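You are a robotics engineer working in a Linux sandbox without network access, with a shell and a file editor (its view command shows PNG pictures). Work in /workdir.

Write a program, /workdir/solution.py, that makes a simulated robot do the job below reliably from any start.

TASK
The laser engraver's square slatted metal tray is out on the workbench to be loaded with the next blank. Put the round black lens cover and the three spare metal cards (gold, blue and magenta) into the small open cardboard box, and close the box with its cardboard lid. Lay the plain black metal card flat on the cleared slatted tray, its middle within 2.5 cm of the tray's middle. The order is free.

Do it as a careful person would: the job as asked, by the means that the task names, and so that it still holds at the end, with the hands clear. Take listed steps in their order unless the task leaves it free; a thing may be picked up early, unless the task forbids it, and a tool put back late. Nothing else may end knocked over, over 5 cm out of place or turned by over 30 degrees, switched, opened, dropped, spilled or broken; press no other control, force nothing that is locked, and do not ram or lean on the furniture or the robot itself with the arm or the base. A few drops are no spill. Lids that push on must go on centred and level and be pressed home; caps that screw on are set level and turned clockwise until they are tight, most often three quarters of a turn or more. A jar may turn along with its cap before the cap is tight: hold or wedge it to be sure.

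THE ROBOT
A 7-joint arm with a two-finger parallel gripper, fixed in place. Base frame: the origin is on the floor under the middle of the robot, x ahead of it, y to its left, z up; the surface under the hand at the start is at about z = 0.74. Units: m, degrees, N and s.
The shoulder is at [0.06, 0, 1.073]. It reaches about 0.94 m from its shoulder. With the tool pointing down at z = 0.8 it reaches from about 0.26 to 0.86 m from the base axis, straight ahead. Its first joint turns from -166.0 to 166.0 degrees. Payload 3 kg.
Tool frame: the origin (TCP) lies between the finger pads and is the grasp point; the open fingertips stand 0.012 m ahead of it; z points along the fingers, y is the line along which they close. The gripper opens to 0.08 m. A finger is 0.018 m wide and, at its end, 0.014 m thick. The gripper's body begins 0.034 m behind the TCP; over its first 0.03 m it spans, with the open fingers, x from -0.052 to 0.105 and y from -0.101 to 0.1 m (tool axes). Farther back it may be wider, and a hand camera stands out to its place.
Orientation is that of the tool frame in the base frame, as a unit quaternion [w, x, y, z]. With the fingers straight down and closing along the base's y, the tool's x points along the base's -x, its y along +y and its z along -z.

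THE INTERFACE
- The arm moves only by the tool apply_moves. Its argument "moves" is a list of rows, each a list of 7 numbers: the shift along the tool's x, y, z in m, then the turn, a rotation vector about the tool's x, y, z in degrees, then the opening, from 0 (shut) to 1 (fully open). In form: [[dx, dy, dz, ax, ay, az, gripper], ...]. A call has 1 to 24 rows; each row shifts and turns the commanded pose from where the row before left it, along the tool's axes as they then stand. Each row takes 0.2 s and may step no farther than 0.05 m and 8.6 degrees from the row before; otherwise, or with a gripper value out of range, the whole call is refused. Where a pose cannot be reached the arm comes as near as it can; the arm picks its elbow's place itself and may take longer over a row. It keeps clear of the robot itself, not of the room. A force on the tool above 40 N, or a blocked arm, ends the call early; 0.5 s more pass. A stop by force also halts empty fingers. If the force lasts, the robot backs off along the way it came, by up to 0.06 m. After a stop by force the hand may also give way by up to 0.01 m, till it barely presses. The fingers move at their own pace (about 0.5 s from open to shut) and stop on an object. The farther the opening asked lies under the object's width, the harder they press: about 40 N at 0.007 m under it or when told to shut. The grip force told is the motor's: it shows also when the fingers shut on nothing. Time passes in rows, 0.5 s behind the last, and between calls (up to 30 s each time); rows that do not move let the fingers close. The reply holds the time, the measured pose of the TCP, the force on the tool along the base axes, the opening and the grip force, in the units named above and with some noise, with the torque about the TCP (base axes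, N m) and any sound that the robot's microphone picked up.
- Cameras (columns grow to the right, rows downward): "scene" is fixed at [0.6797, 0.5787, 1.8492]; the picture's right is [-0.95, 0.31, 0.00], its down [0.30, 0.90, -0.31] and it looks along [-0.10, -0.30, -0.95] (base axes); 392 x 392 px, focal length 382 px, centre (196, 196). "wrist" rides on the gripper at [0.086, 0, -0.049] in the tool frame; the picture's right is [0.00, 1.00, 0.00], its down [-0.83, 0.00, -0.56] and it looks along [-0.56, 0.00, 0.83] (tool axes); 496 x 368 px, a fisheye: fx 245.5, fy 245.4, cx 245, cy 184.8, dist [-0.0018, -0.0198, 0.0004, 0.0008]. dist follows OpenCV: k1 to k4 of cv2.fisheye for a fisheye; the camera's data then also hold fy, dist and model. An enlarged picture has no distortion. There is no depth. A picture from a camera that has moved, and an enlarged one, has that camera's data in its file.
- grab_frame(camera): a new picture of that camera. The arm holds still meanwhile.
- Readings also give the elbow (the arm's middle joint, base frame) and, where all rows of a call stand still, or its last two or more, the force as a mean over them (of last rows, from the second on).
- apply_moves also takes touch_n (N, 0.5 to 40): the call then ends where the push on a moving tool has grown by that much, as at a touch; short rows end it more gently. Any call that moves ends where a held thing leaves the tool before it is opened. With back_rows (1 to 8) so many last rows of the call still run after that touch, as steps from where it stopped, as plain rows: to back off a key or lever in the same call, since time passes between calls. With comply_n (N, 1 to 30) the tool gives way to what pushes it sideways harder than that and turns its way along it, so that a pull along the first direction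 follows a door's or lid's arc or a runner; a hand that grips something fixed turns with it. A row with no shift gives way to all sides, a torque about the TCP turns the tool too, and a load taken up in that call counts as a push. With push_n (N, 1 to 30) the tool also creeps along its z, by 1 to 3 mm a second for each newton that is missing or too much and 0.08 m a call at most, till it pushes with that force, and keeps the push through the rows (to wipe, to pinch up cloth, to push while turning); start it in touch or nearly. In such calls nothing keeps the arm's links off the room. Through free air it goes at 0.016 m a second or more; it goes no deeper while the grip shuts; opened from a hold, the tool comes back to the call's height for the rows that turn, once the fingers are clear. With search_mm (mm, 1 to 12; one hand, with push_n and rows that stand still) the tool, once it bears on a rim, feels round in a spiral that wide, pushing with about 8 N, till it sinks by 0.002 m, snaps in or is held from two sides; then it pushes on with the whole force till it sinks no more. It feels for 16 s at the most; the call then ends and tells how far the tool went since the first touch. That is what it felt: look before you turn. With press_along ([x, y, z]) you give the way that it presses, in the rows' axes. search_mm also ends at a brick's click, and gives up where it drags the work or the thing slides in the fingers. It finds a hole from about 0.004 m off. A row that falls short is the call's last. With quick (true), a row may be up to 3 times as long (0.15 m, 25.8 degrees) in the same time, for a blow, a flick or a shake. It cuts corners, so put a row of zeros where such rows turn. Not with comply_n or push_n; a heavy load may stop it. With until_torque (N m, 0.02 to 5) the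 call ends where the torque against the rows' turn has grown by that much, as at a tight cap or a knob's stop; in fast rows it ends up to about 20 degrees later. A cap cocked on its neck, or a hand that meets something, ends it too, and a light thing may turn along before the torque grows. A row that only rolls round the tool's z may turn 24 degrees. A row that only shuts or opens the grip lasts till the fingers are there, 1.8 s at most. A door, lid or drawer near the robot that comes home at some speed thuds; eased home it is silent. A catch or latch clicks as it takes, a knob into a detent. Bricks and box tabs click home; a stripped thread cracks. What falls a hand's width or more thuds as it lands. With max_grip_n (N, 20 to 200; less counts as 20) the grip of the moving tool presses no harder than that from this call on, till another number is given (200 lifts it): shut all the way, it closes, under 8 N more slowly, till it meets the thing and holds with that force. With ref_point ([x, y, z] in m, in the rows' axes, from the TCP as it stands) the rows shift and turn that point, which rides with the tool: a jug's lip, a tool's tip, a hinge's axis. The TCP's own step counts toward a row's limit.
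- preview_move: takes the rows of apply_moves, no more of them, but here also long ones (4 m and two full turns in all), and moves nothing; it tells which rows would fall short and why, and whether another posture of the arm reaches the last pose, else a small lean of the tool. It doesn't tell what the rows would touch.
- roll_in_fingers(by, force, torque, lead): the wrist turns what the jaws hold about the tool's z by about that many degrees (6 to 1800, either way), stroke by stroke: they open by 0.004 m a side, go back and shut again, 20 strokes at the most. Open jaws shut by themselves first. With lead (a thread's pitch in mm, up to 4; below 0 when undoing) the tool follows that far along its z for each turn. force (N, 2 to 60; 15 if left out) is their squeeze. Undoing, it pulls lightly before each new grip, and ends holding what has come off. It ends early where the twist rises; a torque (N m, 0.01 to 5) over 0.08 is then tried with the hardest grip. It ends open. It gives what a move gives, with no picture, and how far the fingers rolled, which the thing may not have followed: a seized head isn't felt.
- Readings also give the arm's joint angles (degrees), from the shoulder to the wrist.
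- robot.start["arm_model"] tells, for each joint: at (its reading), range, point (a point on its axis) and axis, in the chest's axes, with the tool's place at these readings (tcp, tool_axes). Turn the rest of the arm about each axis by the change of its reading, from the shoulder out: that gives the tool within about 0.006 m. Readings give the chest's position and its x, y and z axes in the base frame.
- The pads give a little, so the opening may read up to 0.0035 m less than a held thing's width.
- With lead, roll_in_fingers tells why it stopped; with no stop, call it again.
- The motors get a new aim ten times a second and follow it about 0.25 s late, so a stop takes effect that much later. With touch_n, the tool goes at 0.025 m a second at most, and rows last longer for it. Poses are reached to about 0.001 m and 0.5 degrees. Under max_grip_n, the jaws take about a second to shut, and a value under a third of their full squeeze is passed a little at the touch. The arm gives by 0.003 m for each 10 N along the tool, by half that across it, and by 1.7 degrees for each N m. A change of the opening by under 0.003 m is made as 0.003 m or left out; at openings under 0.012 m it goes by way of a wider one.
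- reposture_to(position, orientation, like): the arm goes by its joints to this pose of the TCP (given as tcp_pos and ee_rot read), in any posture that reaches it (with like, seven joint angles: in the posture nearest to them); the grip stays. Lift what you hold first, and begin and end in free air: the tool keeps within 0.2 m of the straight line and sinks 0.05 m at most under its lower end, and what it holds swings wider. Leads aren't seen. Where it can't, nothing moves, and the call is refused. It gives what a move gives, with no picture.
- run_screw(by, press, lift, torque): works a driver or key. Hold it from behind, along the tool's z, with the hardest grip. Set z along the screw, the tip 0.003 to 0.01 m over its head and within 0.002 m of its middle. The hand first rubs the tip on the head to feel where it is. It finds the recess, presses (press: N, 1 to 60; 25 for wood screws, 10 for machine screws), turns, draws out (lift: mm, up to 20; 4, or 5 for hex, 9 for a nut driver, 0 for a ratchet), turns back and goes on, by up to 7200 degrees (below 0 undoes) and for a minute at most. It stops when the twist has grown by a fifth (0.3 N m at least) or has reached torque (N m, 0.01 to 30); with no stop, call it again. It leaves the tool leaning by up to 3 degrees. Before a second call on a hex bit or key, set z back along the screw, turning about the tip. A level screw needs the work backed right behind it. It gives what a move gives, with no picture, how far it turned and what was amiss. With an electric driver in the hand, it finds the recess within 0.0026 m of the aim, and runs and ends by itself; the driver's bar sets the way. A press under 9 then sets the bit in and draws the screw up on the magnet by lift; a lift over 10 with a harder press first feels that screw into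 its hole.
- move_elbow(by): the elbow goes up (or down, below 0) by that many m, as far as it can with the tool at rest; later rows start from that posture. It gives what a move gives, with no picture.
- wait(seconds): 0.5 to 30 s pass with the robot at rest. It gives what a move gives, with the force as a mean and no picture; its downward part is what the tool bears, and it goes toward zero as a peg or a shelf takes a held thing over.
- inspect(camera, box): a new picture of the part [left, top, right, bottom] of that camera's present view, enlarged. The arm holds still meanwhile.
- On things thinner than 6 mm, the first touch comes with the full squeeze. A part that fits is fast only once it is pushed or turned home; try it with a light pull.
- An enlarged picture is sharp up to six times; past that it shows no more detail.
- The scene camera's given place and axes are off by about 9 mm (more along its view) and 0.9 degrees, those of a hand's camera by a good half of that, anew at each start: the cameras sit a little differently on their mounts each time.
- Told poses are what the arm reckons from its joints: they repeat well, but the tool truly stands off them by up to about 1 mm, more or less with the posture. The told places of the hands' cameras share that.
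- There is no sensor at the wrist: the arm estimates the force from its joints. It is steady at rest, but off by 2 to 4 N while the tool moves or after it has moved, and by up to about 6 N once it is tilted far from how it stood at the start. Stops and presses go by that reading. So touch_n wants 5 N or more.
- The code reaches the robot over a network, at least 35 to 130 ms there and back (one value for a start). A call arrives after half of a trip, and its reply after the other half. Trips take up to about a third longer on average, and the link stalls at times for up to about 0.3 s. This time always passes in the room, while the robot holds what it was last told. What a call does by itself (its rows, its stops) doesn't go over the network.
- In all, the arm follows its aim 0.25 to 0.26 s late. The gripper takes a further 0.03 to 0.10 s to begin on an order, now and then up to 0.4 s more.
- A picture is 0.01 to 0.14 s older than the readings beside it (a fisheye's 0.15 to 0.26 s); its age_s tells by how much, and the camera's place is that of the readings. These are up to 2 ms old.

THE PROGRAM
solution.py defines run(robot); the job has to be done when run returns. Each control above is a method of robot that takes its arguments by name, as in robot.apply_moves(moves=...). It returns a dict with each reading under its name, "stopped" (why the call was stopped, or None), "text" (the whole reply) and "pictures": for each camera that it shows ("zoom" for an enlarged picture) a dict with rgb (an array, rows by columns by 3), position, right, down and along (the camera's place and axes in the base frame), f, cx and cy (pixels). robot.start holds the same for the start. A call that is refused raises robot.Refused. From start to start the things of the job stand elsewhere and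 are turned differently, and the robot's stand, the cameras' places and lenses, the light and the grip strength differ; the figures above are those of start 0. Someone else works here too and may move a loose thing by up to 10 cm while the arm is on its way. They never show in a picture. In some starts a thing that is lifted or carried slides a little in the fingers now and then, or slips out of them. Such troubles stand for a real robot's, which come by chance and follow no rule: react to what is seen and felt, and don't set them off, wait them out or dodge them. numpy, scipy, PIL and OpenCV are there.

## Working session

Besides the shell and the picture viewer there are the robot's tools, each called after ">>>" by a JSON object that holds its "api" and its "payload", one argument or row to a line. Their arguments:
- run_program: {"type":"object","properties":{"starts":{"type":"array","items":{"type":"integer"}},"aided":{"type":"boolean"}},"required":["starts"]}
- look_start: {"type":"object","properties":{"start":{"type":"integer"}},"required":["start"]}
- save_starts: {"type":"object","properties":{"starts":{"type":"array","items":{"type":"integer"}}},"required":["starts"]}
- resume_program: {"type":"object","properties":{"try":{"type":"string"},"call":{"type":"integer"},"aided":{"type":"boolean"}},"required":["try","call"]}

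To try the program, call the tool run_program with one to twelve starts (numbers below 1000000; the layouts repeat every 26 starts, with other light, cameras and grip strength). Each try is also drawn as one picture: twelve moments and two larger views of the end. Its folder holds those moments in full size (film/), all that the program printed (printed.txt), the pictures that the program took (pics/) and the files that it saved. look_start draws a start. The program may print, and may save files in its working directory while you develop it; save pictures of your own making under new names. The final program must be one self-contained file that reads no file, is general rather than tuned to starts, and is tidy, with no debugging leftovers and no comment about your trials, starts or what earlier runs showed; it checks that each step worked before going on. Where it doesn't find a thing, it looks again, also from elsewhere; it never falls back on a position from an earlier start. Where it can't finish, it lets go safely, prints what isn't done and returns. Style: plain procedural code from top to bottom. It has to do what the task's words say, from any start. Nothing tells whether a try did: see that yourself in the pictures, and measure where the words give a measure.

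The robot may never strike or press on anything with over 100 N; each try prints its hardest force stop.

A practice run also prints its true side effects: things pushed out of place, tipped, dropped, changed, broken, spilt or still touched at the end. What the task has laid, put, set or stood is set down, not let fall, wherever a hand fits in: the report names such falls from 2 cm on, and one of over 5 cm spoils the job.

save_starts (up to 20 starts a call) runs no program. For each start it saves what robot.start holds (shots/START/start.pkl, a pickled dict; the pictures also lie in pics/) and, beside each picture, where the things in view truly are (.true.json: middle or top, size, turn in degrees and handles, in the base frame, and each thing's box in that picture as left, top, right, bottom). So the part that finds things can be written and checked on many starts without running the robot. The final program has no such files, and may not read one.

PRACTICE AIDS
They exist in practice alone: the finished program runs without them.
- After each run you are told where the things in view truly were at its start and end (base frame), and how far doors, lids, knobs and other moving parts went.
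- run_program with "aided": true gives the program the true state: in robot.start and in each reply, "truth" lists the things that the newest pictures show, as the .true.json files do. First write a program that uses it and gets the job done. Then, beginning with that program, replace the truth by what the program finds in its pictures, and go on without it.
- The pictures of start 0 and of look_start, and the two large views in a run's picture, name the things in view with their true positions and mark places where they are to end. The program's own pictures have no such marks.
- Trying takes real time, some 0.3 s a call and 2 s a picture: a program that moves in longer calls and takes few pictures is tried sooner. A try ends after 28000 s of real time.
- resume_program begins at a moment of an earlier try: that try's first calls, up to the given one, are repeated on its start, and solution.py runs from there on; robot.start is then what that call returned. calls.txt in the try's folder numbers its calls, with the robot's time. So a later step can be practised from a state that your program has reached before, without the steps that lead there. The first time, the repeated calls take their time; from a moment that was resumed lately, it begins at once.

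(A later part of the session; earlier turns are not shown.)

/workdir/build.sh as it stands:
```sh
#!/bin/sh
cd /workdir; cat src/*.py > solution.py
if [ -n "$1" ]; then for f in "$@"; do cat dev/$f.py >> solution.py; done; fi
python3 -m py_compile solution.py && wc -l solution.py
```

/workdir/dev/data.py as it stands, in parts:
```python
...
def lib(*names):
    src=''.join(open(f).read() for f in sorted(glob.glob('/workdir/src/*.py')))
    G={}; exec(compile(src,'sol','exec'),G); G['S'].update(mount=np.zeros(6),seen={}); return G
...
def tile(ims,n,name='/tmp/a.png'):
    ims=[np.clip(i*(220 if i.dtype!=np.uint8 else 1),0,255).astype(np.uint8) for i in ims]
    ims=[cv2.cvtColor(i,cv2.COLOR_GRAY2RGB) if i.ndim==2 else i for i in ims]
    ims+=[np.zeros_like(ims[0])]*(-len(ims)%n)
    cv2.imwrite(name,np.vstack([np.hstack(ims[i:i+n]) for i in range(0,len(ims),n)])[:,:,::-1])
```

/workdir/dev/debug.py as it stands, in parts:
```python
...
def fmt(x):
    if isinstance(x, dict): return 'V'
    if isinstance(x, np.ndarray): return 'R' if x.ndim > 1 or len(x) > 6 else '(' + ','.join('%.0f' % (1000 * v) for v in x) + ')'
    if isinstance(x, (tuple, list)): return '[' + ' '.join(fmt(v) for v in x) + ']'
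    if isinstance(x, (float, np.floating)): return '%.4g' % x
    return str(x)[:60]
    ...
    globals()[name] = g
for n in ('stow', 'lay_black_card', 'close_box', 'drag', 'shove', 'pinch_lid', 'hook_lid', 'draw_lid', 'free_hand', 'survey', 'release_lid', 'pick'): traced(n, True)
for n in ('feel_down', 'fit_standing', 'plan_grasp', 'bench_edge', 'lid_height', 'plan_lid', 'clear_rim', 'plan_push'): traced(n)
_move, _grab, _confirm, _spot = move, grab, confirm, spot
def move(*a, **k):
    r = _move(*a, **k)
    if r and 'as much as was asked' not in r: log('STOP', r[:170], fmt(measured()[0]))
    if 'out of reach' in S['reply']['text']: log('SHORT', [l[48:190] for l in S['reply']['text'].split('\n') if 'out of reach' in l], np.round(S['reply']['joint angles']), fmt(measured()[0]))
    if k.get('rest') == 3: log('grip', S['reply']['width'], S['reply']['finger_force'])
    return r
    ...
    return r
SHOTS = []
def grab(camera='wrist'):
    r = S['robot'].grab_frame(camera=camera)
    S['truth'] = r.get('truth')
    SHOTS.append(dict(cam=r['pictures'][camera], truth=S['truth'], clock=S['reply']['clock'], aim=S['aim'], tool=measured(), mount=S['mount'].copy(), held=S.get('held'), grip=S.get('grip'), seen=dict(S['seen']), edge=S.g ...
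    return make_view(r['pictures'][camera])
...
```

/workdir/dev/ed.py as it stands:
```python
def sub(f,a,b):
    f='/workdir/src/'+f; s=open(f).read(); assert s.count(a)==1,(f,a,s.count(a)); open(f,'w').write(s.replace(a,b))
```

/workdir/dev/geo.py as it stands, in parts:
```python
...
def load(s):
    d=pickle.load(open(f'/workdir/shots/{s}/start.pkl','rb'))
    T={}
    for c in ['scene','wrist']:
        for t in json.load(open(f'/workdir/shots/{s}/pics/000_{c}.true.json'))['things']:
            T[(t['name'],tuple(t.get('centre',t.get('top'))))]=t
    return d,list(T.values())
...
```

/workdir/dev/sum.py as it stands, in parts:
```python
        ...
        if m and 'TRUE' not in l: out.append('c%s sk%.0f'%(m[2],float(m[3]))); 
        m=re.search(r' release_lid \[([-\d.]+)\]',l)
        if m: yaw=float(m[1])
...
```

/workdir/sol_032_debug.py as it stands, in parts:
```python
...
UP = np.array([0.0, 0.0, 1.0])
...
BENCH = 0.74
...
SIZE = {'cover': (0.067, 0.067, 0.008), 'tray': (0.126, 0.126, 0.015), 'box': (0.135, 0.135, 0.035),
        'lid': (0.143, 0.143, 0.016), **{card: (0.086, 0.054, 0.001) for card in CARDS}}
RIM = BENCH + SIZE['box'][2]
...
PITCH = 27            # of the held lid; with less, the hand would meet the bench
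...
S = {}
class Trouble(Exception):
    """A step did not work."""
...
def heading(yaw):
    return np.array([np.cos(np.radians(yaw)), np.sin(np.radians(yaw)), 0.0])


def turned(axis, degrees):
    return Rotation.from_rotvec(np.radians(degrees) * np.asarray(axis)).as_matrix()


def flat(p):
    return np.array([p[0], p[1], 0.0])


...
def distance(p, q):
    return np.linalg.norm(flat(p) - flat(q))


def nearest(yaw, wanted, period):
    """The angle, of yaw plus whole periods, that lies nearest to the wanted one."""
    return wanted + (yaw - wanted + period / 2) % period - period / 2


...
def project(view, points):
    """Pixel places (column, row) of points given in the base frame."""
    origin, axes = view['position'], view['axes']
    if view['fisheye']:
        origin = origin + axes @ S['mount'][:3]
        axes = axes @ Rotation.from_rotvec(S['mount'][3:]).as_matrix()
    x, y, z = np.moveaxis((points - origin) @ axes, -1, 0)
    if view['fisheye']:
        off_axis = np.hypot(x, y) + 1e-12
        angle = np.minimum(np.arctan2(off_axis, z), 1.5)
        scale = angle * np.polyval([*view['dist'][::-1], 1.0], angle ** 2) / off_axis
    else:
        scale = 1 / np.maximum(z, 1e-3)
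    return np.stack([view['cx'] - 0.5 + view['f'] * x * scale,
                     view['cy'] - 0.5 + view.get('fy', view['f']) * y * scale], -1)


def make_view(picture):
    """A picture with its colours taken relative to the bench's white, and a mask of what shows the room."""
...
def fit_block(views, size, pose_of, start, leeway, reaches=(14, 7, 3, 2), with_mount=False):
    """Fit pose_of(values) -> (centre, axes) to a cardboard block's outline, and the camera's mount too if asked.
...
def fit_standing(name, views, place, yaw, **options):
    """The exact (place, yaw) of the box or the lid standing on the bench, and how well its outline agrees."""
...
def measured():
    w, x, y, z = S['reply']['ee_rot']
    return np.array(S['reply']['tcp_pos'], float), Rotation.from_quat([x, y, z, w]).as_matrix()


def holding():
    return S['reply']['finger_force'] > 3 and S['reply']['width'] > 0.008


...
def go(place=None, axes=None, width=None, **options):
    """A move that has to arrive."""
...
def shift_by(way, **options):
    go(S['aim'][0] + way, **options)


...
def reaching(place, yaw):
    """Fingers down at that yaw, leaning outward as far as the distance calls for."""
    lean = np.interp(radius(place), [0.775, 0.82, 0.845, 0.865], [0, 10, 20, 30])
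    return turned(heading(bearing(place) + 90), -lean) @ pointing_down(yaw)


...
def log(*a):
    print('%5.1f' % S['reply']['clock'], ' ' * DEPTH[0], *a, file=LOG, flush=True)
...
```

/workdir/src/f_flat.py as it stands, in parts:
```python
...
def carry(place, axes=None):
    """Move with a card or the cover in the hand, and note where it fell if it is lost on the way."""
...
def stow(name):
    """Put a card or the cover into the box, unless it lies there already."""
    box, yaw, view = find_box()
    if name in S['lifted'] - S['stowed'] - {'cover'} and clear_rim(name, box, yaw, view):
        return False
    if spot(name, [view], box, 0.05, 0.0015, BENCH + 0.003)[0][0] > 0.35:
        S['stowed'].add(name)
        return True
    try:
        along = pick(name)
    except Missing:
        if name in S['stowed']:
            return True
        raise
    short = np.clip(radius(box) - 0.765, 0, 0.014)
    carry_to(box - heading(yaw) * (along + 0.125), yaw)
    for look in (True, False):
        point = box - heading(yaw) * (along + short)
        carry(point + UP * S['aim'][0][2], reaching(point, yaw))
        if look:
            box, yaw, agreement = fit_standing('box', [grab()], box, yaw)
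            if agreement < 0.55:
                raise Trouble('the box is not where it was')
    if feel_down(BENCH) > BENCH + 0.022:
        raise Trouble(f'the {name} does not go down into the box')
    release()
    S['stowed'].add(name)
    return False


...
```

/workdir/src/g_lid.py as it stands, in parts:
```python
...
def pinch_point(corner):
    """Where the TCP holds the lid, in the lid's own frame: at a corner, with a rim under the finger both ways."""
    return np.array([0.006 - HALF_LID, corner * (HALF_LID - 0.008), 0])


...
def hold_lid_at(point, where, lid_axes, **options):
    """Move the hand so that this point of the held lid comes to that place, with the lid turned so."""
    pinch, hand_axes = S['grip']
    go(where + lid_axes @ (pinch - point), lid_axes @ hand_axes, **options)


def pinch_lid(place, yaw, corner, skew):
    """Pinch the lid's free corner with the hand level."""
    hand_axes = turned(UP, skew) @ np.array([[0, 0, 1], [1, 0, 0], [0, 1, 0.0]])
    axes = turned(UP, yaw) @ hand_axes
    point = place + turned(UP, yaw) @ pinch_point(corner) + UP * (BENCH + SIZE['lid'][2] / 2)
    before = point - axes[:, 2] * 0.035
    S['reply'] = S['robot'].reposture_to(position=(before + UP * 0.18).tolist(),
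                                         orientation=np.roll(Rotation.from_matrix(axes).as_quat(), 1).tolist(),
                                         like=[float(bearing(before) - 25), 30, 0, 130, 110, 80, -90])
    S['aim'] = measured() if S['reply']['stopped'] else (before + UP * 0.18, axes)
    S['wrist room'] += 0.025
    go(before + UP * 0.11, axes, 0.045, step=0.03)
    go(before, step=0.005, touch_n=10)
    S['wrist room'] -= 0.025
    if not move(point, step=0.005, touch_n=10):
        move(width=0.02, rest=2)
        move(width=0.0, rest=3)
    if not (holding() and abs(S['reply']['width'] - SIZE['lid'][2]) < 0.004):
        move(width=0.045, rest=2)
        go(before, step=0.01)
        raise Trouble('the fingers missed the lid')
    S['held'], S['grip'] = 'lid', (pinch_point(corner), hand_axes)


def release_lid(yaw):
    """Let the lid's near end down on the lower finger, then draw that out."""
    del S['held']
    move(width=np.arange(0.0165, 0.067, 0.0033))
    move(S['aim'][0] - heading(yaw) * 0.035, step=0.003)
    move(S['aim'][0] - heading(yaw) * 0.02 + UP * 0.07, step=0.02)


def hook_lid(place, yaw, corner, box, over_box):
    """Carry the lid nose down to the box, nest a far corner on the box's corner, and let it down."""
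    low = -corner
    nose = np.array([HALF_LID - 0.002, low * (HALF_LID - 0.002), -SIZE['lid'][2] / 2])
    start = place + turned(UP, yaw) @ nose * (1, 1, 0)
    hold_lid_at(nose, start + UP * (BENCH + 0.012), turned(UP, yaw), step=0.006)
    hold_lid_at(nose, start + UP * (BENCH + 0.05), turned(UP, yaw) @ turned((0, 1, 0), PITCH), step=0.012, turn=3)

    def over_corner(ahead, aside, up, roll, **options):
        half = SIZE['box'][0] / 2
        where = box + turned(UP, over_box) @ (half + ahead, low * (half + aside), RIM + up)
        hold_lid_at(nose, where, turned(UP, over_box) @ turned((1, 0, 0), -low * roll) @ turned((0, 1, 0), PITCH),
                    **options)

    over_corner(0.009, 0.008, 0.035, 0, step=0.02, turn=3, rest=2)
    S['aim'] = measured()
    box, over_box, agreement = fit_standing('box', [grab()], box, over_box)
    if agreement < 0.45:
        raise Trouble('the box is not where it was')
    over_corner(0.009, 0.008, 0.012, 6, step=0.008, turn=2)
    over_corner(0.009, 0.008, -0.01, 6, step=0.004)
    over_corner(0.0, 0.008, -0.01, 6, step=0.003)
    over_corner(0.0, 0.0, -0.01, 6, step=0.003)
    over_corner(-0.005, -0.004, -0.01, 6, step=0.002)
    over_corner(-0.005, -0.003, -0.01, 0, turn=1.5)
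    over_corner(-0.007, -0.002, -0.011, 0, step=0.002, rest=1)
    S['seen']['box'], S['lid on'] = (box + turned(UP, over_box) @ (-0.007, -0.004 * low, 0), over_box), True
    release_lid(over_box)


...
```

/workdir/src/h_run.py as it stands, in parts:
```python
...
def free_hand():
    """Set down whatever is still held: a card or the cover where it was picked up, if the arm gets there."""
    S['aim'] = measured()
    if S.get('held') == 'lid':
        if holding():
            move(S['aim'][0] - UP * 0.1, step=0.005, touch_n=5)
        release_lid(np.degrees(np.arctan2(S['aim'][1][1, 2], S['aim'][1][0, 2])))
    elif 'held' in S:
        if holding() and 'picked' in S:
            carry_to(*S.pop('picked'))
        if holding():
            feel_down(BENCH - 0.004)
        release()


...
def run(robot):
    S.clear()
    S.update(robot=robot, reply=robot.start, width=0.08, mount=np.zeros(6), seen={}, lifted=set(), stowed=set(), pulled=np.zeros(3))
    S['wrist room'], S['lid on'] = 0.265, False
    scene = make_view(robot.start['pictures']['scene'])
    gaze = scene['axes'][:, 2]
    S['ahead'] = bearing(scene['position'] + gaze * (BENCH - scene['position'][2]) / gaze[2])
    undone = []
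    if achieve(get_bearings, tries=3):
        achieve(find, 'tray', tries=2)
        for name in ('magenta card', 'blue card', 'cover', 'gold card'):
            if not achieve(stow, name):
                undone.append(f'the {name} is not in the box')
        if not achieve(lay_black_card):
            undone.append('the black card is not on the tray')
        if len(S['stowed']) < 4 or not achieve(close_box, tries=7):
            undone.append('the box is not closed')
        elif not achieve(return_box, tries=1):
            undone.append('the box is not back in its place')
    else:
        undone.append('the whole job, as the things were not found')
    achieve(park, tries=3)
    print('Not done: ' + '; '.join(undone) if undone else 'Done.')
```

View /tmp/a.png

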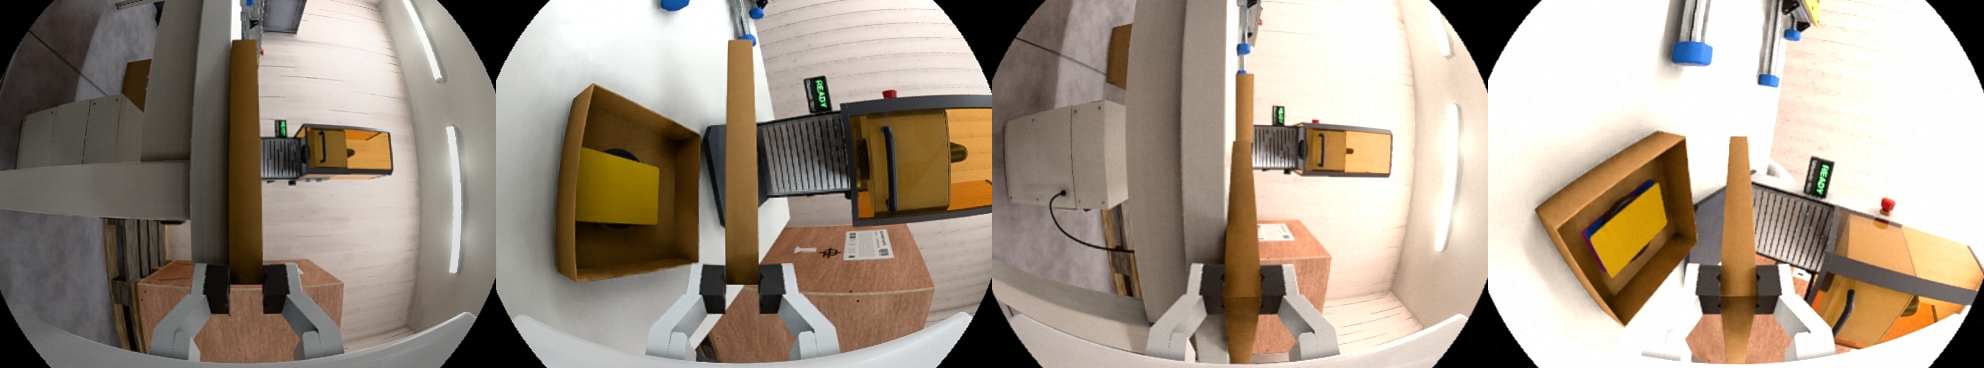

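```bash
cd /workdir; cat > dev/t21.py <<'E'
import sys,pickle,time; sys.path.insert(0,'dev')
from data import *
G=lib(); globals().update({k:v for k,v in G.items() if not k.startswith('__')})
def fit(view,tool,grip):
    p,A=tool; pinch,H=grip; L0=A@H.T
    def pose_of(v):
        L=L0@turned(UP,v[2])@Rotation.from_rotvec(np.radians([v[3],v[4],0])).as_matrix()
        return p+L0@flat(v)-L@pinch,L
    v,a=fit_block([view],SIZE['lid'],pose_of,np.zeros(5),(0.01,0.01,10,1,1),reaches=(10,5,3,2))
    c,L=pose_of(v)
    return v,a,(c-(p-L0@pinch))@L0
E=[]
for d in sorted(glob.glob('runs/0[23]*_start*')):
    try: SH=pickle.load(open(d+'/shots.pkl','rb'))
    except Exception: continue
    out=[]
    for s in SH:
        if s.get('held')=='lid' and s.get('grip') is not None and s['cam']['rgb'].shape[1]==496 and s['truth']:
            t=[t for t in s['truth'] if 'box lid' in t['name']]
            if not t: continue
            t=t[0]; p,A=s['tool']; pinch,H=s['grip']; S['mount']=s['mount']
            L=A@H.T; c=p-L@pinch
            e=(np.array(t['centre'])-c)@L*1000
            v,a,m=fit(make_view(s['cam']),s['tool'],s['grip'])
            y=nearest(t['yaw']-np.degrees(np.arctan2(L[1,0],L[0,0])),0,90)
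            out.append('T(%.0f %.0f %.0f y%.0f) F(%.1f %.1f %.1f y%.1f) a%.2f |'%(*e,y,*(1000*m),v[2],a))
    if out and len(out)<3: print(d[5:],*out)
E
python3 dev/t21.py
```

```text
022_start11 T(-0 -1 -0 y0) F(-4.7 -2.1 9.1 y-2.0) a0.83 | T(0 -1 -1 y0) F(0.1 -5.2 -0.1 y-3.6) a0.78 |
023_start0 T(1 1 -0 y-0) F(-0.1 1.0 -0.1 y1.4) a0.59 | T(1 2 0 y0) F(-3.2 -1.1 -0.2 y-1.9) a0.38 |
023_start1 T(-1 -1 0 y-0) F(4.8 7.2 0.5 y5.1) a0.50 | T(-1 -1 -0 y1) F(5.8 1.3 -5.8 y1.0) a0.87 |
023_start12 T(-1 -0 0 y-0) F(-9.6 -0.1 27.1 y-0.3) a0.15 | T(-0 -1 1 y0) F(3.3 -5.6 0.0 y-2.8) a0.90 |
023_start14 T(2 0 1 y-0) F(12.2 -5.7 -2.4 y-1.6) a0.86 | T(1 0 0 y-0) F(11.1 -5.7 1.4 y-0.5) a0.94 |
023_start16 T(-0 -2 -0 y-0) F(-12.2 -9.4 1.5 y-9.0) a0.76 | T(-1 -3 -1 y-1) F(4.1 -4.9 3.9 y-5.2) a0.98 |
023_start18 T(3 -1 0 y0) F(9.6 -5.0 4.3 y-2.8) a0.90 | T(3 -1 1 y1) F(10.0 -5.1 4.7 y-1.2) a0.97 |
023_start2 T(2 0 -0 y0) F(1.8 -6.2 -0.0 y-5.4) a0.80 | T(1 -1 -1 y0) F(4.1 -1.7 -3.6 y-1.7) a0.83 |
023_start21 T(-1 0 -1 y-1) F(7.4 -0.0 8.0 y-5.3) a0.75 | T(-1 -0 -0 y-0) F(14.5 -5.1 0.3 y-3.4) a0.88 |
023_start22 T(-0 -0 -0 y-0) F(-0.9 1.1 21.5 y3.8) a0.20 | T(1 -0 -1 y-0) F(5.2 4.7 -0.1 y0.8) a0.87 |
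023_start4 T(-1 0 1 y0) F(1.1 16.5 27.0 y-7.5) a0.19 | T(-1 2 0 y-1) F(3.4 4.6 0.5 y-0.1) a0.89 |
023_start7 T(0 -2 -0 y1) F(12.1 -7.2 1.3 y-2.3) a0.75 | T(1 -1 0 y0) F(11.4 -7.2 -2.7 y-1.0) a0.92 |
028_start10 T(1 0 0 y-0) F(12.2 -5.9 6.5 y-3.8) a0.87 | T(1 0 0 y0) F(8.7 -3.6 6.3 y-3.3) a0.95 |
028_start13 T(1 -1 -0 y0) F(10.7 -5.2 -0.8 y-2.6) a0.87 | T(1 -1 0 y-0) F(10.7 -4.9 -1.9 y-3.0) a0.96 |
028_start15 T(-2 -1 0 y-0) F(-2.6 2.3 4.8 y2.5) a0.78 | T(-1 -1 -0 y-0) F(2.8 -1.7 -6.6 y-1.7) a0.95 |
028_start17 T(-1 -1 -0 y0) F(-2.1 -27.9 6.5 y-1.1) a0.93 | T(-0 -2 0 y-0) F(3.8 -3.5 0.0 y-1.3) a0.80 |
028_start18 T(22 6 -0 y-3) F(9.1 -4.8 9.0 y-6.0) a0.37 | T(21 7 -0 y-4) F(17.1 -15.5 4.6 y-10.9) a0.70 |
028_start19 T(-0 0 0 y0) F(-0.2 0.9 5.9 y0.7) a0.85 | T(-0 0 0 y1) F(1.3 -0.9 5.1 y-0.7) a0.97 |
028_start20 T(-1 0 -0 y-0) F(-1.3 0.9 7.1 y-0.4) a0.98 | T(-2 1 -0 y0) F(3.6 0.7 -0.7 y1.4) a0.83 |
028_start23 T(-1 -1 -0 y0) F(-1.7 -4.0 6.0 y-2.9) a0.46 | T(-1 -0 0 y-0) F(2.4 -1.6 -6.8 y-0.9) a0.92 |
028_start3 T(1 1 -0 y0) F(2.0 -0.1 0.0 y0.1) a0.83 | T(1 1 -0 y1) F(3.1 -1.6 -0.1 y-0.3) a0.90 |
028_start6 T(-1 0 -1 y-0) F(-1.9 9.9 21.8 y-8.8) a0.22 | T(-2 2 -0 y0) F(2.9 5.0 0.1 y-1.6) a0.84 |
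028_start8 T(1 -2 2 y-0) F(-1.7 2.9 4.5 y2.5) a0.87 | T(1 -1 0 y-0) F(4.2 -1.0 4.2 y-1.6) a0.74 |
028_start9 T(0 -2 0 y-0) F(-1.2 -5.3 0.8 y-2.0) a0.82 | T(5 -0 1 y2) F(16.3 -3.4 1.2 y-2.2) a0.96 |
032_start0 T(0 1 0 y0) F(-0.2 0.2 -0.0 y0.3) a0.76 | T(-0 0 0 y0) F(3.1 -1.0 0.4 y-1.0) a0.83 |
032_start10 T(1 0 0 y-0) F(10.5 -5.8 6.6 y-4.3) a0.90 | T(1 -1 1 y-1) F(10.2 -5.5 6.5 y-3.2) a0.96 |
032_start12 T(-1 -1 0 y-0) F(-9.5 -7.0 11.4 y-5.9) a0.67 | T(0 -1 0 y-0) F(1.7 -39.7 0.4 y-3.6) a0.86 |
032_start14 T(0 -0 -0 y-0) F(-2.3 -5.5 0.5 y-1.6) a0.67 | T(0 -0 -0 y0) F(9.3 -5.6 0.6 y-0.8) a0.97 |
032_start16 T(-1 -0 -0 y0) F(-0.7 -5.2 0.7 y0.4) a0.74 | T(-0 0 0 y-0) F(5.3 -2.4 1.2 y-3.3) a0.98 |
032_start18 T(1 0 -0 y0) F(0.9 8.7 0.6 y-0.1) a0.46 | T(2 0 1 y0) F(8.1 -4.0 6.1 y-1.7) a0.95 |
032_start21 T(-0 0 -0 y-0) F(-2.9 1.7 7.3 y-2.0) a0.68 | T(0 1 0 y-1) F(15.1 -4.9 0.7 y-3.2) a0.89 |
032_start24 T(-0 -1 -0 y-1) F(-2.4 6.8 27.6 y-1.7) a0.24 | T(-2 -1 -0 y1) F(2.4 2.7 -0.3 y0.5) a0.82 |
032_start25 T(0 -0 -0 y-0) F(-4.2 3.5 6.0 y3.2) a0.30 | T(0 -1 -1 y0) F(1.2 -0.6 6.1 y-0.3) a0.96 |
032_start4 T(-1 2 -0 y-0) F(-0.1 12.9 26.0 y-7.1) a0.27 | T(-0 2 0 y0) F(-0.6 1.3 6.7 y-1.2) a0.83 |
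032_start5 T(0 -0 0 y0) F(33.0 26.7 4.1 y24.0) a0.52 | T(-0 -1 0 y1) F(11.8 -5.1 -7.6 y-1.6) a0.95 |
032_start7 T(0 -1 -0 y-0) F(11.5 -6.7 3.5 y-2.6) a0.79 | T(0 -1 -0 y0) F(11.0 -6.6 -1.2 y-0.7) a0.94 |
033_start1040 T(-0 1 -0 y0) F(-2.7 1.7 3.9 y2.1) a0.55 | T(0 -0 -0 y-0) F(-3.1 3.9 8.5 y2.7) a0.68 |
033_start1041 T(1 0 0 y-0) F(-11.4 -10.4 29.0 y-11.5) a0.18 | T(2 1 -0 y-0) F(4.3 1.6 -0.5 y1.0) a0.85 |
033_start1042 T(1 -1 0 y-0) F(-15.4 -12.4 24.2 y-11.0) a0.17 | T(1 -1 -0 y-0) F(2.0 -3.5 0.1 y-2.7) a0.75 |
033_start1043 T(-0 1 -0 y1) F(2.4 1.2 0.5 y0.3) a0.97 | T(-0 1 -1 y1) F(3.1 -0.5 -0.0 y0.2) a0.91 |
033_start1044 T(1 1 0 y-1) F(6.0 -0.9 -0.1 y-0.6) a0.70 | T(21 -24 -9 y-22) F(19.2 -24.2 -2.2 y-19.8) a0.37 |
033_start1045 T(0 -1 -0 y-0) F(-2.9 -5.7 0.4 y-2.8) a0.77 | T(1 -2 -1 y-0) F(26.4 -16.9 12.3 y3.9) a0.84 |
033_start1046 T(0 -1 0 y-1) F(-3.9 2.6 7.4 y-12.8) a0.46 | T(-0 -1 -1 y-1) F(4.9 4.7 -0.1 y-0.3) a0.75 |
033_start1047 T(3 1 1 y0) F(-2.0 -7.3 0.8 y-1.9) a0.69 | T(2 1 1 y1) F(13.7 -6.8 3.5 y-1.4) a0.91 |
033_start1048 T(2 -0 0 y-1) F(-1.4 1.8 4.6 y2.2) a0.72 | T(1 -1 0 y-0) F(4.6 -2.3 -0.0 y-1.2) a0.74 |
033_start1049 T(-1 0 0 y-1) F(-0.9 -3.4 -0.0 y-0.5) a0.80 | T(-0 1 -0 y-0) F(9.4 -3.2 1.2 y-3.2) a0.91 |
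033_start1050 T(-0 1 0 y-0) F(-3.9 -2.8 7.9 y-3.6) a0.57 | T(-1 1 -0 y-0) F(6.5 -3.4 7.8 y-3.0) a0.91 |
033_start1051 T(-0 -1 0 y0) F(-1.8 0.2 -0.2 y1.0) a0.92 | T(-0 -0 1 y-1) F(2.5 -2.4 -5.0 y-2.1) a0.98 |
```

```bash
cd /workdir; ls runs/033_start1044/pics | tr '\n' ' '; echo; cat > dev/v5.py <<'E'
import sys,pickle; sys.path.insert(0,'dev')
from data import *
ims=[]
for d in sorted(glob.glob('runs/03[23]_start*')):
    fs=sorted(glob.glob(d+'/pics/*scene.png'),key=lambda f:int(f.split('/')[-1].split('_')[0]))
    L=[l for l in open(d+'/log.txt') if 'TRUE' in l]
    k=[i for i,l in enumerate(L) if 'before release' in l][0]
    ims.append(cv2.imread(fs[len(fs)-len(L)+k])[:,:,::-1])
tile([cv2.resize(i,(320,320),interpolation=cv2.INTER_AREA) for i in ims],6)
E
python3 dev/v5.py
```

```text
000_scene.json 000_scene.png 000_wrist.json 000_wrist.png 002_wrist.json 002_wrist.png 003_scene.json 003_scene.png 005_wrist.json 005_wrist.png 007_wrist.json 007_wrist.png 008_scene.json 008_scene.png 013_wrist.json 013_wrist.png 015_wrist.json 015_wrist.png 018_wrist.json 018_wrist.png 020_wrist.json 020_wrist.png 023_wrist.json 023_wrist.png 025_wrist.json 025_wrist.png 028_wrist.json 028_wrist.png 030_wrist.json 030_wrist.png 047_wrist.json 047_wrist.png 050_wrist.json 050_wrist.png 069_wrist.json 069_wrist.png 085_wrist.json 085_wrist.png 087_wrist.json 087_wrist.png 089_wrist.json 089_wrist.png 104_wrist.json 104_wrist.png 115_wrist.json 115_wrist.png 117_wrist.json 117_wrist.png 119_wrist.json 119_wrist.png 131_wrist.json 131_wrist.png 143_wrist.json 143_wrist.png 145_wrist.json 145_wrist.png 147_wrist.json 147_wrist.png 161_wrist.json 161_wrist.png 175_wrist.json 175_wrist.png 185_wrist.json 185_wrist.png 187_wrist.json 187_wrist.png 189_wrist.json 189_wrist.png 191_wrist.json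 191_wrist.png 194_wrist.json 194_wrist.png 214_wrist.json 214_wrist.png 216_wrist.json 216_wrist.png 218_wrist.json 218_wrist.png 220_wrist.json 220_wrist.png 222_wrist.json 222_wrist.png 235_wrist.json 235_wrist.png 247_wrist.json 247_wrist.png 248_scene.json 248_scene.png 255_scene.json 255_scene.png 256_wrist.json 256_wrist.png 260_wrist.json 260_wrist.png 262_scene.json 262_scene.png 266_scene.json 266_scene.png 267_wrist.json 267_wrist.png 269_wrist.json 269_wrist.png 271_wrist.json 271_wrist.png 273_wrist.json 273_wrist.png 280_wrist.json 280_wrist.png 283_wrist.json 283_wrist.png 285_wrist.json 285_wrist.png 292_wrist.json 292_wrist.png 294_wrist.json 294_wrist.png 296_wrist.json 296_wrist.png 304_wrist.json 304_wrist.png 306_wrist.json 306_wrist.png 308_wrist.json 308_wrist.png 316_wrist.json 316_wrist.png 318_wrist.json 318_wrist.png 320_wrist.json 320_wrist.png 327_wrist.json 327_wrist.png 329_wrist.json 329_wrist.png 331_wrist.json 331_wrist.png 
```

View /tmp/a.png

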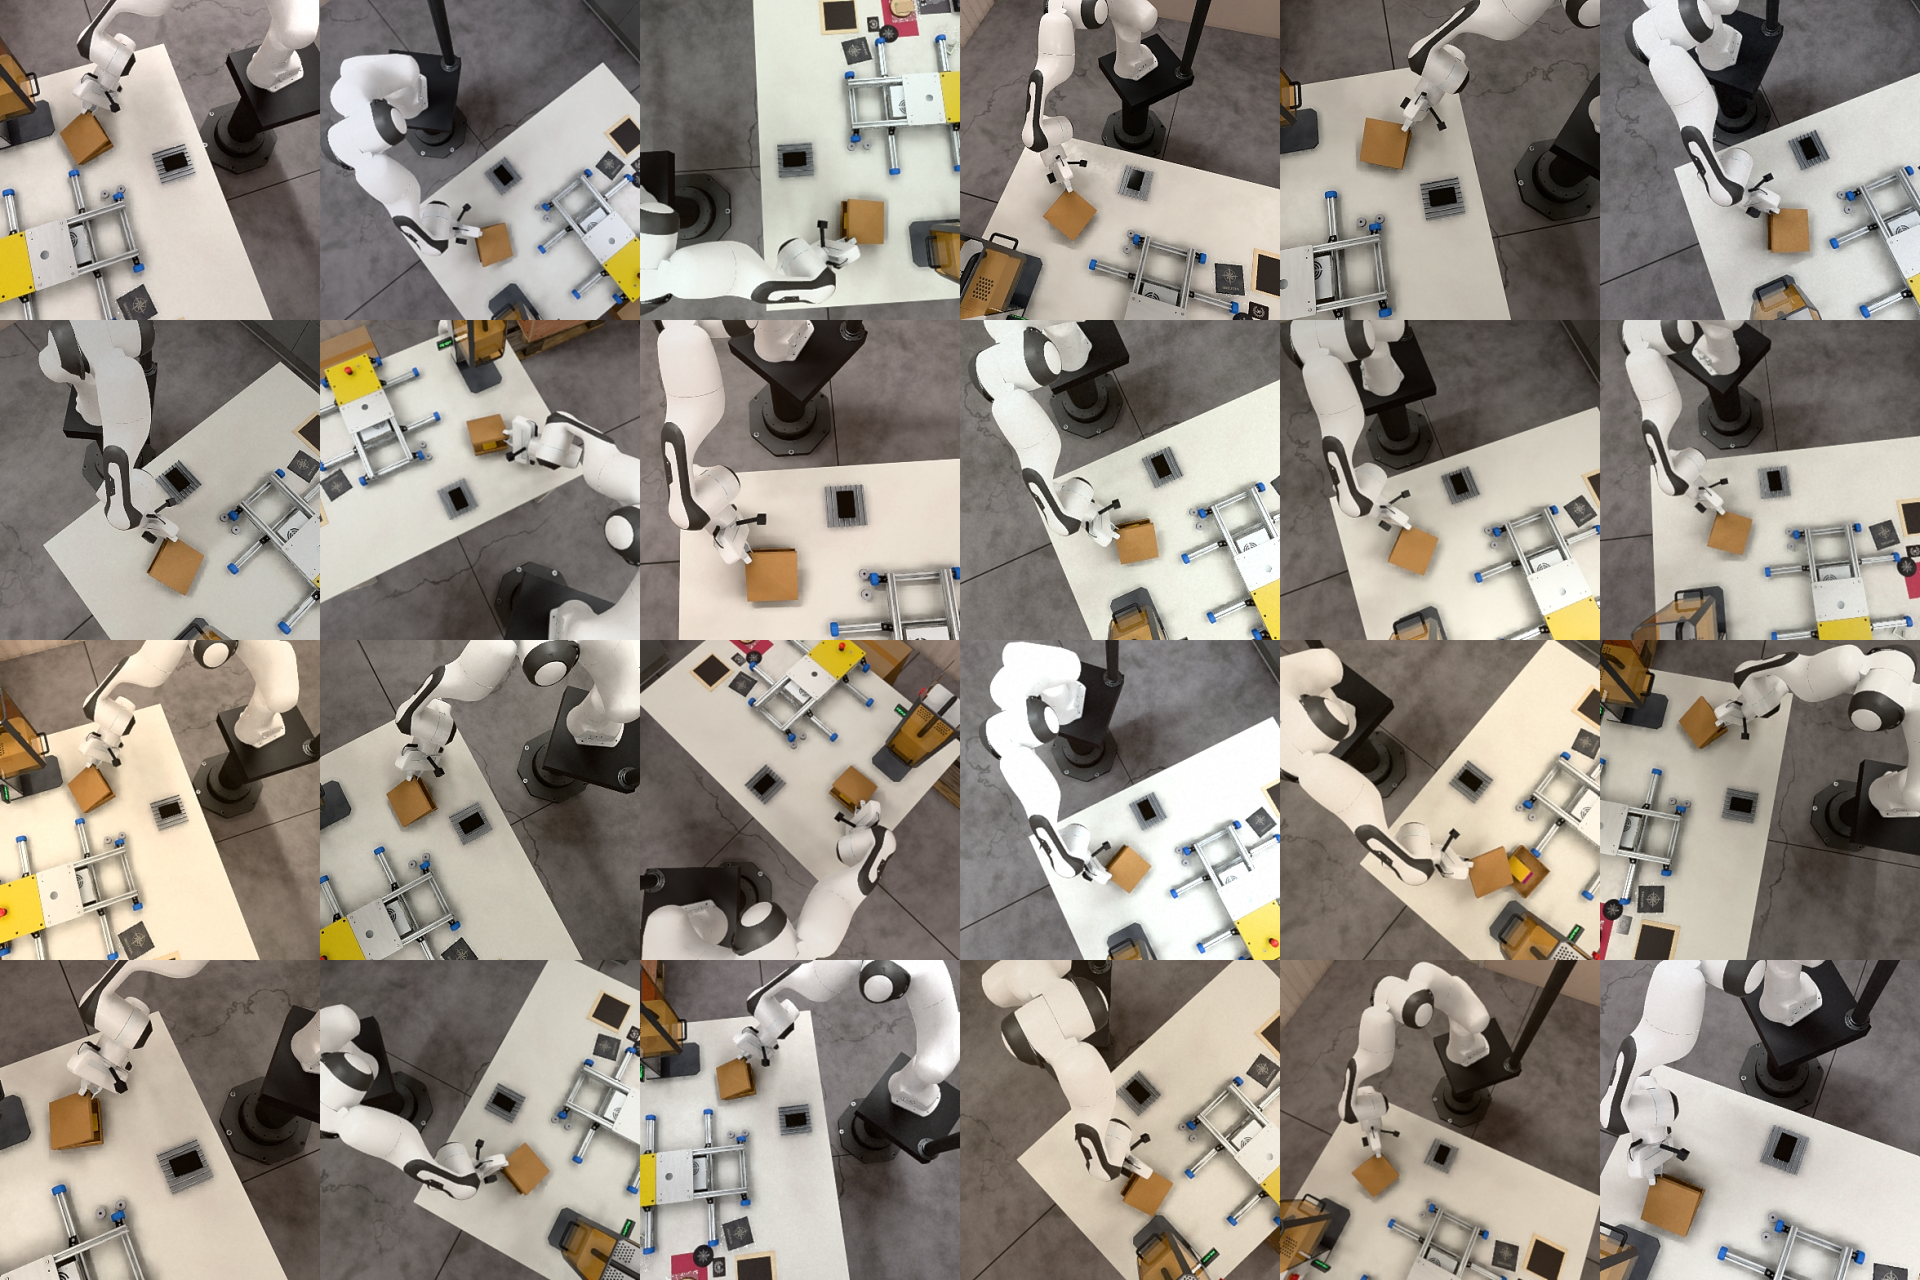

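```bash
cd /workdir; cat runs/033_start1044/pics/255_scene.json | head -c 600; echo; cat > dev/t22.py <<'E'
import sys,pickle,time,ast,re; sys.path.insert(0,'dev')
from data import *
G=lib(); globals().update({k:v for k,v in G.items() if not k.startswith('__')})
def load(f):
    j=json.load(open(f[:-3]+'json')); j['rgb']=cv2.imread(f)[:,:,::-1].copy(); return make_view(j)
for d in sorted(glob.glob('runs/03[23]_start*')):
    fs=sorted(glob.glob(d+'/pics/*scene.png'),key=lambda f:int(f.split('/')[-1].split('_')[0]))
    L=[l for l in open(d+'/log.txt') if 'TRUE' in l]
    k=[i for i,l in enumerate(L) if 'before release' in l][0]
    v0,v1=load(fs[len(fs)-len(L)+k-1]),load(fs[len(fs)-len(L)+k])
    T0,T1=[ast.literal_eval(l[l.index('['):]) for l in L[k-1:k+1]]
    box,yaw=flat(T0[0][0]),T0[0][1]
    p,y,a=fit_standing('box',[v0],box,yaw)
    R=turned(UP,yaw-y); v1['position']=box+R@(v1['position']-p); v1['axes']=R@v1['axes']
    ry=float(re.search(r' release_lid \[([-\d.]+)\]',open(d+'/log.txt').read())[1])
    c=np.array(T1[1][0]); A=turned(UP,nearest(T1[1][1],ry,90))@turned((0,1,0),T1[1][2])
    v,b=fit_block([v1],SIZE['lid'],lambda v:(c+A@flat(v),A@turned(UP,v[2])),np.zeros(3),(0.01,0.01,10),reaches=(6,3,2))
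    print(d[5:],'off',np.round(1000*(p-box))[:2],'%.1f a%.2f'%(y-yaw,a),'| lid',np.round(1000*v[:2],1),'%.1f a%.2f'%(v[2],b))
E
python3 dev/t22.py
```

```text
{"position": [0.7011, -0.1264, 1.8445], "right": [0.7796, 0.6262, 0.0], "down": [0.616, -0.7669, -0.1797], "along": [-0.1125, 0.1401, -0.9837], "f": 353.7, "cx": 196.0, "cy": 196.0, "age_s": 0.104}
032_start0 off [-1. 11.] 0.0 a1.00 | lid [-4.4  3.7] 0.3 a0.68
032_start10 off [ 2. -6.] 0.1 a1.00 | lid [-4.2  3.5] -0.5 a0.81
032_start12 off [ 9. -5.] -0.7 a1.00 | lid [-1.4 -0.8] 0.3 a0.71
032_start14 off [-18.  -0.] -0.6 a1.00 | lid [-0.2 -0.4] 0.6 a0.93
032_start16 off [-4.  4.] 1.1 a1.00 | lid [1.6 0.9] 0.2 a0.80
032_start18 off [-10.   5.] 0.4 a1.00 | lid [-1.5  0. ] -0.6 a0.71
032_start21 off [ -7. -17.] -0.9 a0.99 | lid [-4.6  2.3] 0.7 a0.70
032_start24 off [ 5. -9.] -0.8 a1.00 | lid [-1.1  0.2] -0.5 a0.73
032_start25 off [ 11. -11.] -0.5 a0.99 | lid [-0.6  0.2] -0.2 a0.70
032_start4 off [ 1. 11.] -0.2 a1.00 | lid [-0.6 -1.1] 0.1 a0.74
032_start5 off [-15. -15.] -0.8 a0.99 | lid [0.6 0.7] -0.0 a0.91
032_start7 off [ 5. -0.] -0.4 a1.00 | lid [-0.6  0.8] 0.0 a0.92
033_start1040 off [ 4. -0.] -0.4 a1.00 | lid [-5.8  5.2] 0.1 a0.69
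033_start1041 off [-14.  -5.] 0.1 a1.00 | lid [-1.4  2.3] -2.8 a0.70
033_start1042 off [-17.  -5.] -0.3 a1.00 | lid [-1.5 -1.6] -0.0 a0.71
033_start1043 off [-12. -10.] 0.3 a0.99 | lid [-0.6 -0.4] 0.1 a0.69
033_start1044 off [-7. 12.] -0.9 a0.97 | lid [-13.8   3.4] -0.7 a0.60
033_start1045 off [9. 5.] 1.2 a1.00 | lid [-0.   2.4] 0.2 a0.68
033_start1046 off [  1. -13.] 0.8 a1.00 | lid [-2.2  6.2] -6.1 a0.51
033_start1047 off [-1. -4.] 1.0 a0.99 | lid [-1.2  0.9] 0.0 a0.73
033_start1048 off [1. 1.] 0.3 a0.99 | lid [-12.6  10.4] -1.1 a0.73
033_start1049 off [-17. -11.] 0.0 a0.99 | lid [0.3 0.1] 0.2 a0.70
033_start1050 off [-16.  18.] -0.2 a1.00 | lid [-0.8  0.9] -0.5 a0.92
033_start1051 off [  3. -13.] 0.2 a1.00 | lid [-7.9  4.8] 0.5 a0.69
```

```bash
cd /workdir; cp -r src src_bak033; python3 - <<'E'
import sys; sys.path.insert(0,'dev')
from ed import sub
sub('f_flat.py','''    for look in (True, False):
        point = box - heading(yaw) * (along + short)
        carry(point + UP * S['aim'][0][2], reaching(point, yaw))
        if look:
            box, yaw, agreement = fit_standing('box', [grab()], box, yaw)
            if agreement < 0.55:
                raise Trouble('the box is not where it was')
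''','''    for back in (0.075, 0.038, short) if name == 'cover' else (short,):     # a tilted cover would shove the box
        point = box - heading(yaw) * (along + back)
        carry(point + UP * S['aim'][0][2], reaching(point, yaw))
        place, _, agreement = fit_standing('box', [grab()], box, yaw)
        if agreement < 0.55 or distance(place, box) > 0.008:
            raise Trouble('the box is not where it was')
''')
sub('g_lid.py','''    if not (holding() and abs(S['reply']['width'] - SIZE['lid'][2]) < 0.004):
        move(width=0.045, rest=2)
        go(before, step=0.01)
        raise Trouble('the fingers missed the lid')
    S['held'], S['grip'] = 'lid', (pinch_point(corner), hand_axes)
''','''    if not (holding() and abs(S['reply']['width'] - SIZE['lid'][2]) < 0.004):
        back_off()
        raise Trouble('the fingers missed the lid')
    S['held'], S['picked'], S['grip'] = 'lid', (point, axes), (pinch_point(corner), hand_axes)


def back_off():
    """Open the level hand, and draw it back and up."""
    move(width=0.045, rest=2)
    shift_by(-S['aim'][1][:, 2] * 0.035, step=0.01)
    shift_by(UP * 0.18)


def put_lid_back(point, axes):
    """Lay the held lid down where it was pinched."""
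    height = UP * (BENCH + 0.17)
    go(flat(S['aim'][0]) + height, step=0.01)
    go(flat(point) + height, axes, step=0.02, turn=3)
    go(point + UP * 0.11, step=0.02)
    move(point, step=0.005, touch_n=10)


def lid_has_slid(centre, axes, box, box_yaw):
    """Whether the scene camera sees the held lid elsewhere than in that pose, going by its outline beside the box."""
    view = grab('scene')
    corners = np.array(list(itertools.product((-0.5, 0.5), (-0.5, 0.5), (0, 1)))) * SIZE['box']
    hidden = project(view, box + UP * BENCH + corners @ turned(UP, box_yaw).T)
    cv2.fillConvexPoly(view['valid'], cv2.convexHull(np.round(hidden).astype(np.int32)), 0)
    slide, agreement = fit_block([view], SIZE['lid'], lambda v: (centre + axes @ flat(v), axes @ turned(UP, v[2])),
                                 np.zeros(3), (0.005, 0.005, 4), reaches=(5, 3, 2))
    return agreement < 0.4 or np.hypot(*slide[:2]) > 0.007 or abs(slide[2]) > 4
''')
sub('g_lid.py','''    start = place + turned(UP, yaw) @ nose * (1, 1, 0)
    hold_lid_at(nose, start + UP * (BENCH + 0.012), turned(UP, yaw), step=0.006)
    hold_lid_at(nose, start + UP * (BENCH + 0.05), turned(UP, yaw) @ turned((0, 1, 0), PITCH), step=0.012, turn=3)

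    def over_corner(ahead, aside, up, roll, **options):
        half = SIZE['box'][0] / 2
        where = box + turned(UP, over_box) @ (half + ahead, low * (half + aside), RIM + up)
        hold_lid_at(nose, where, turned(UP, over_box) @ turned((1, 0, 0), -low * roll) @ turned((0, 1, 0), PITCH),
                    **options)

    over_corner(0.009, 0.008, 0.035, 0, step=0.02, turn=3, rest=2)
    S['aim'] = measured()
    box, over_box, agreement = fit_standing('box', [grab()], box, over_box)
    if agreement < 0.45:
        raise Trouble('the box is not where it was')
    over_corner(0.009, 0.008, 0.012, 6, step=0.008, turn=2)
''','''    start = place + turned(UP, yaw) @ nose * (1, 1, 0)
    *box_in_scene, clearly = fit_standing('box', [grab('scene')], box, over_box)

    def at_corner(box, yaw, ahead, aside, up, roll):
        half = SIZE['box'][0] / 2
        return (box + turned(UP, yaw) @ (half + ahead, low * (half + aside), RIM + up),
                turned(UP, yaw) @ turned((1, 0, 0), -low * roll) @ turned((0, 1, 0), PITCH))

    def over_corner(*pose, **options):
        hold_lid_at(nose, *at_corner(box, over_box, *pose), **options)

    hover = 0.009, 0.008, 0.05, 0
    hold_lid_at(nose, start + UP * (BENCH + 0.012), turned(UP, yaw), step=0.006)
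    hold_lid_at(nose, start + UP * (RIM + 0.05), turned(UP, yaw) @ turned((0, 1, 0), PITCH), step=0.014, turn=3)
    over_corner(*hover, step=0.02, turn=3, rest=2)
    S['aim'] = measured()
    box, over_box, agreement = fit_standing('box', [grab()], box, over_box)
    if agreement < 0.45:
        raise Trouble('the box is not where it was')
    where, axes = at_corner(*box_in_scene, *hover)
    if clearly > 0.8 and S['slides'] < 3 and lid_has_slid(where - axes @ nose, axes, *box_in_scene):
        S['slides'] += 1
        raise Trouble('the lid has slid in the fingers')
    over_corner(0.009, 0.008, 0.012, 6, step=0.008, turn=2)
''')
sub('h_run.py','''    if S.get('held') == 'lid':
        if holding():
            move(S['aim'][0] - UP * 0.1, step=0.005, touch_n=5)
        release_lid(np.degrees(np.arctan2(S['aim'][1][1, 2], S['aim'][1][0, 2])))
''','''    if S.get('held') == 'lid':
        if holding() and 'picked' in S:
            put_lid_back(*S.pop('picked'))
        elif holding():
            move(S['aim'][0] - UP * 0.15, step=0.005, touch_n=5)
        del S['held']
        back_off()
''')
sub('h_run.py','''    S.update(robot=robot, reply=robot.start, width=0.08, mount=np.zeros(6), seen={}, lifted=set(), stowed=set(), pulled=np.zeros(3))
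''','''    S.update(robot=robot, reply=robot.start, width=0.08, mount=np.zeros(6), seen={}, lifted=set(), stowed=set(),
             pulled=np.zeros(3), slides=0)
''')
s=open('dev/debug.py').read()
s=s.replace("'release_lid', 'pick')","'release_lid', 'pick', 'put_lid_back')").replace("'clear_rim', 'plan_push')","'clear_rim', 'plan_push', 'lid_has_slid')")
s=s.replace("SHOTS = []","""_fit_block = fit_block
def fit_block(views, size, pose_of, start, *a, **k):
    r = _fit_block(views, size, pose_of, start, *a, **k)
    if not np.any(start): log('INHAND', np.round(r[0] * (1000, 1000, 1), 1), '%.2f' % r[1], fmt(pose_of(start)[0]))
    return r
SHOTS = []""")
open('dev/debug.py','w').write(s)
E
cat > dev/x3.py <<'E'


_lid_has_slid = lid_has_slid
def lid_has_slid(*a):
    r = _lid_has_slid(*a)
    return r or S['slides'] == 0
E
./build.sh debug x3
```

```text
1129 solution.py
```

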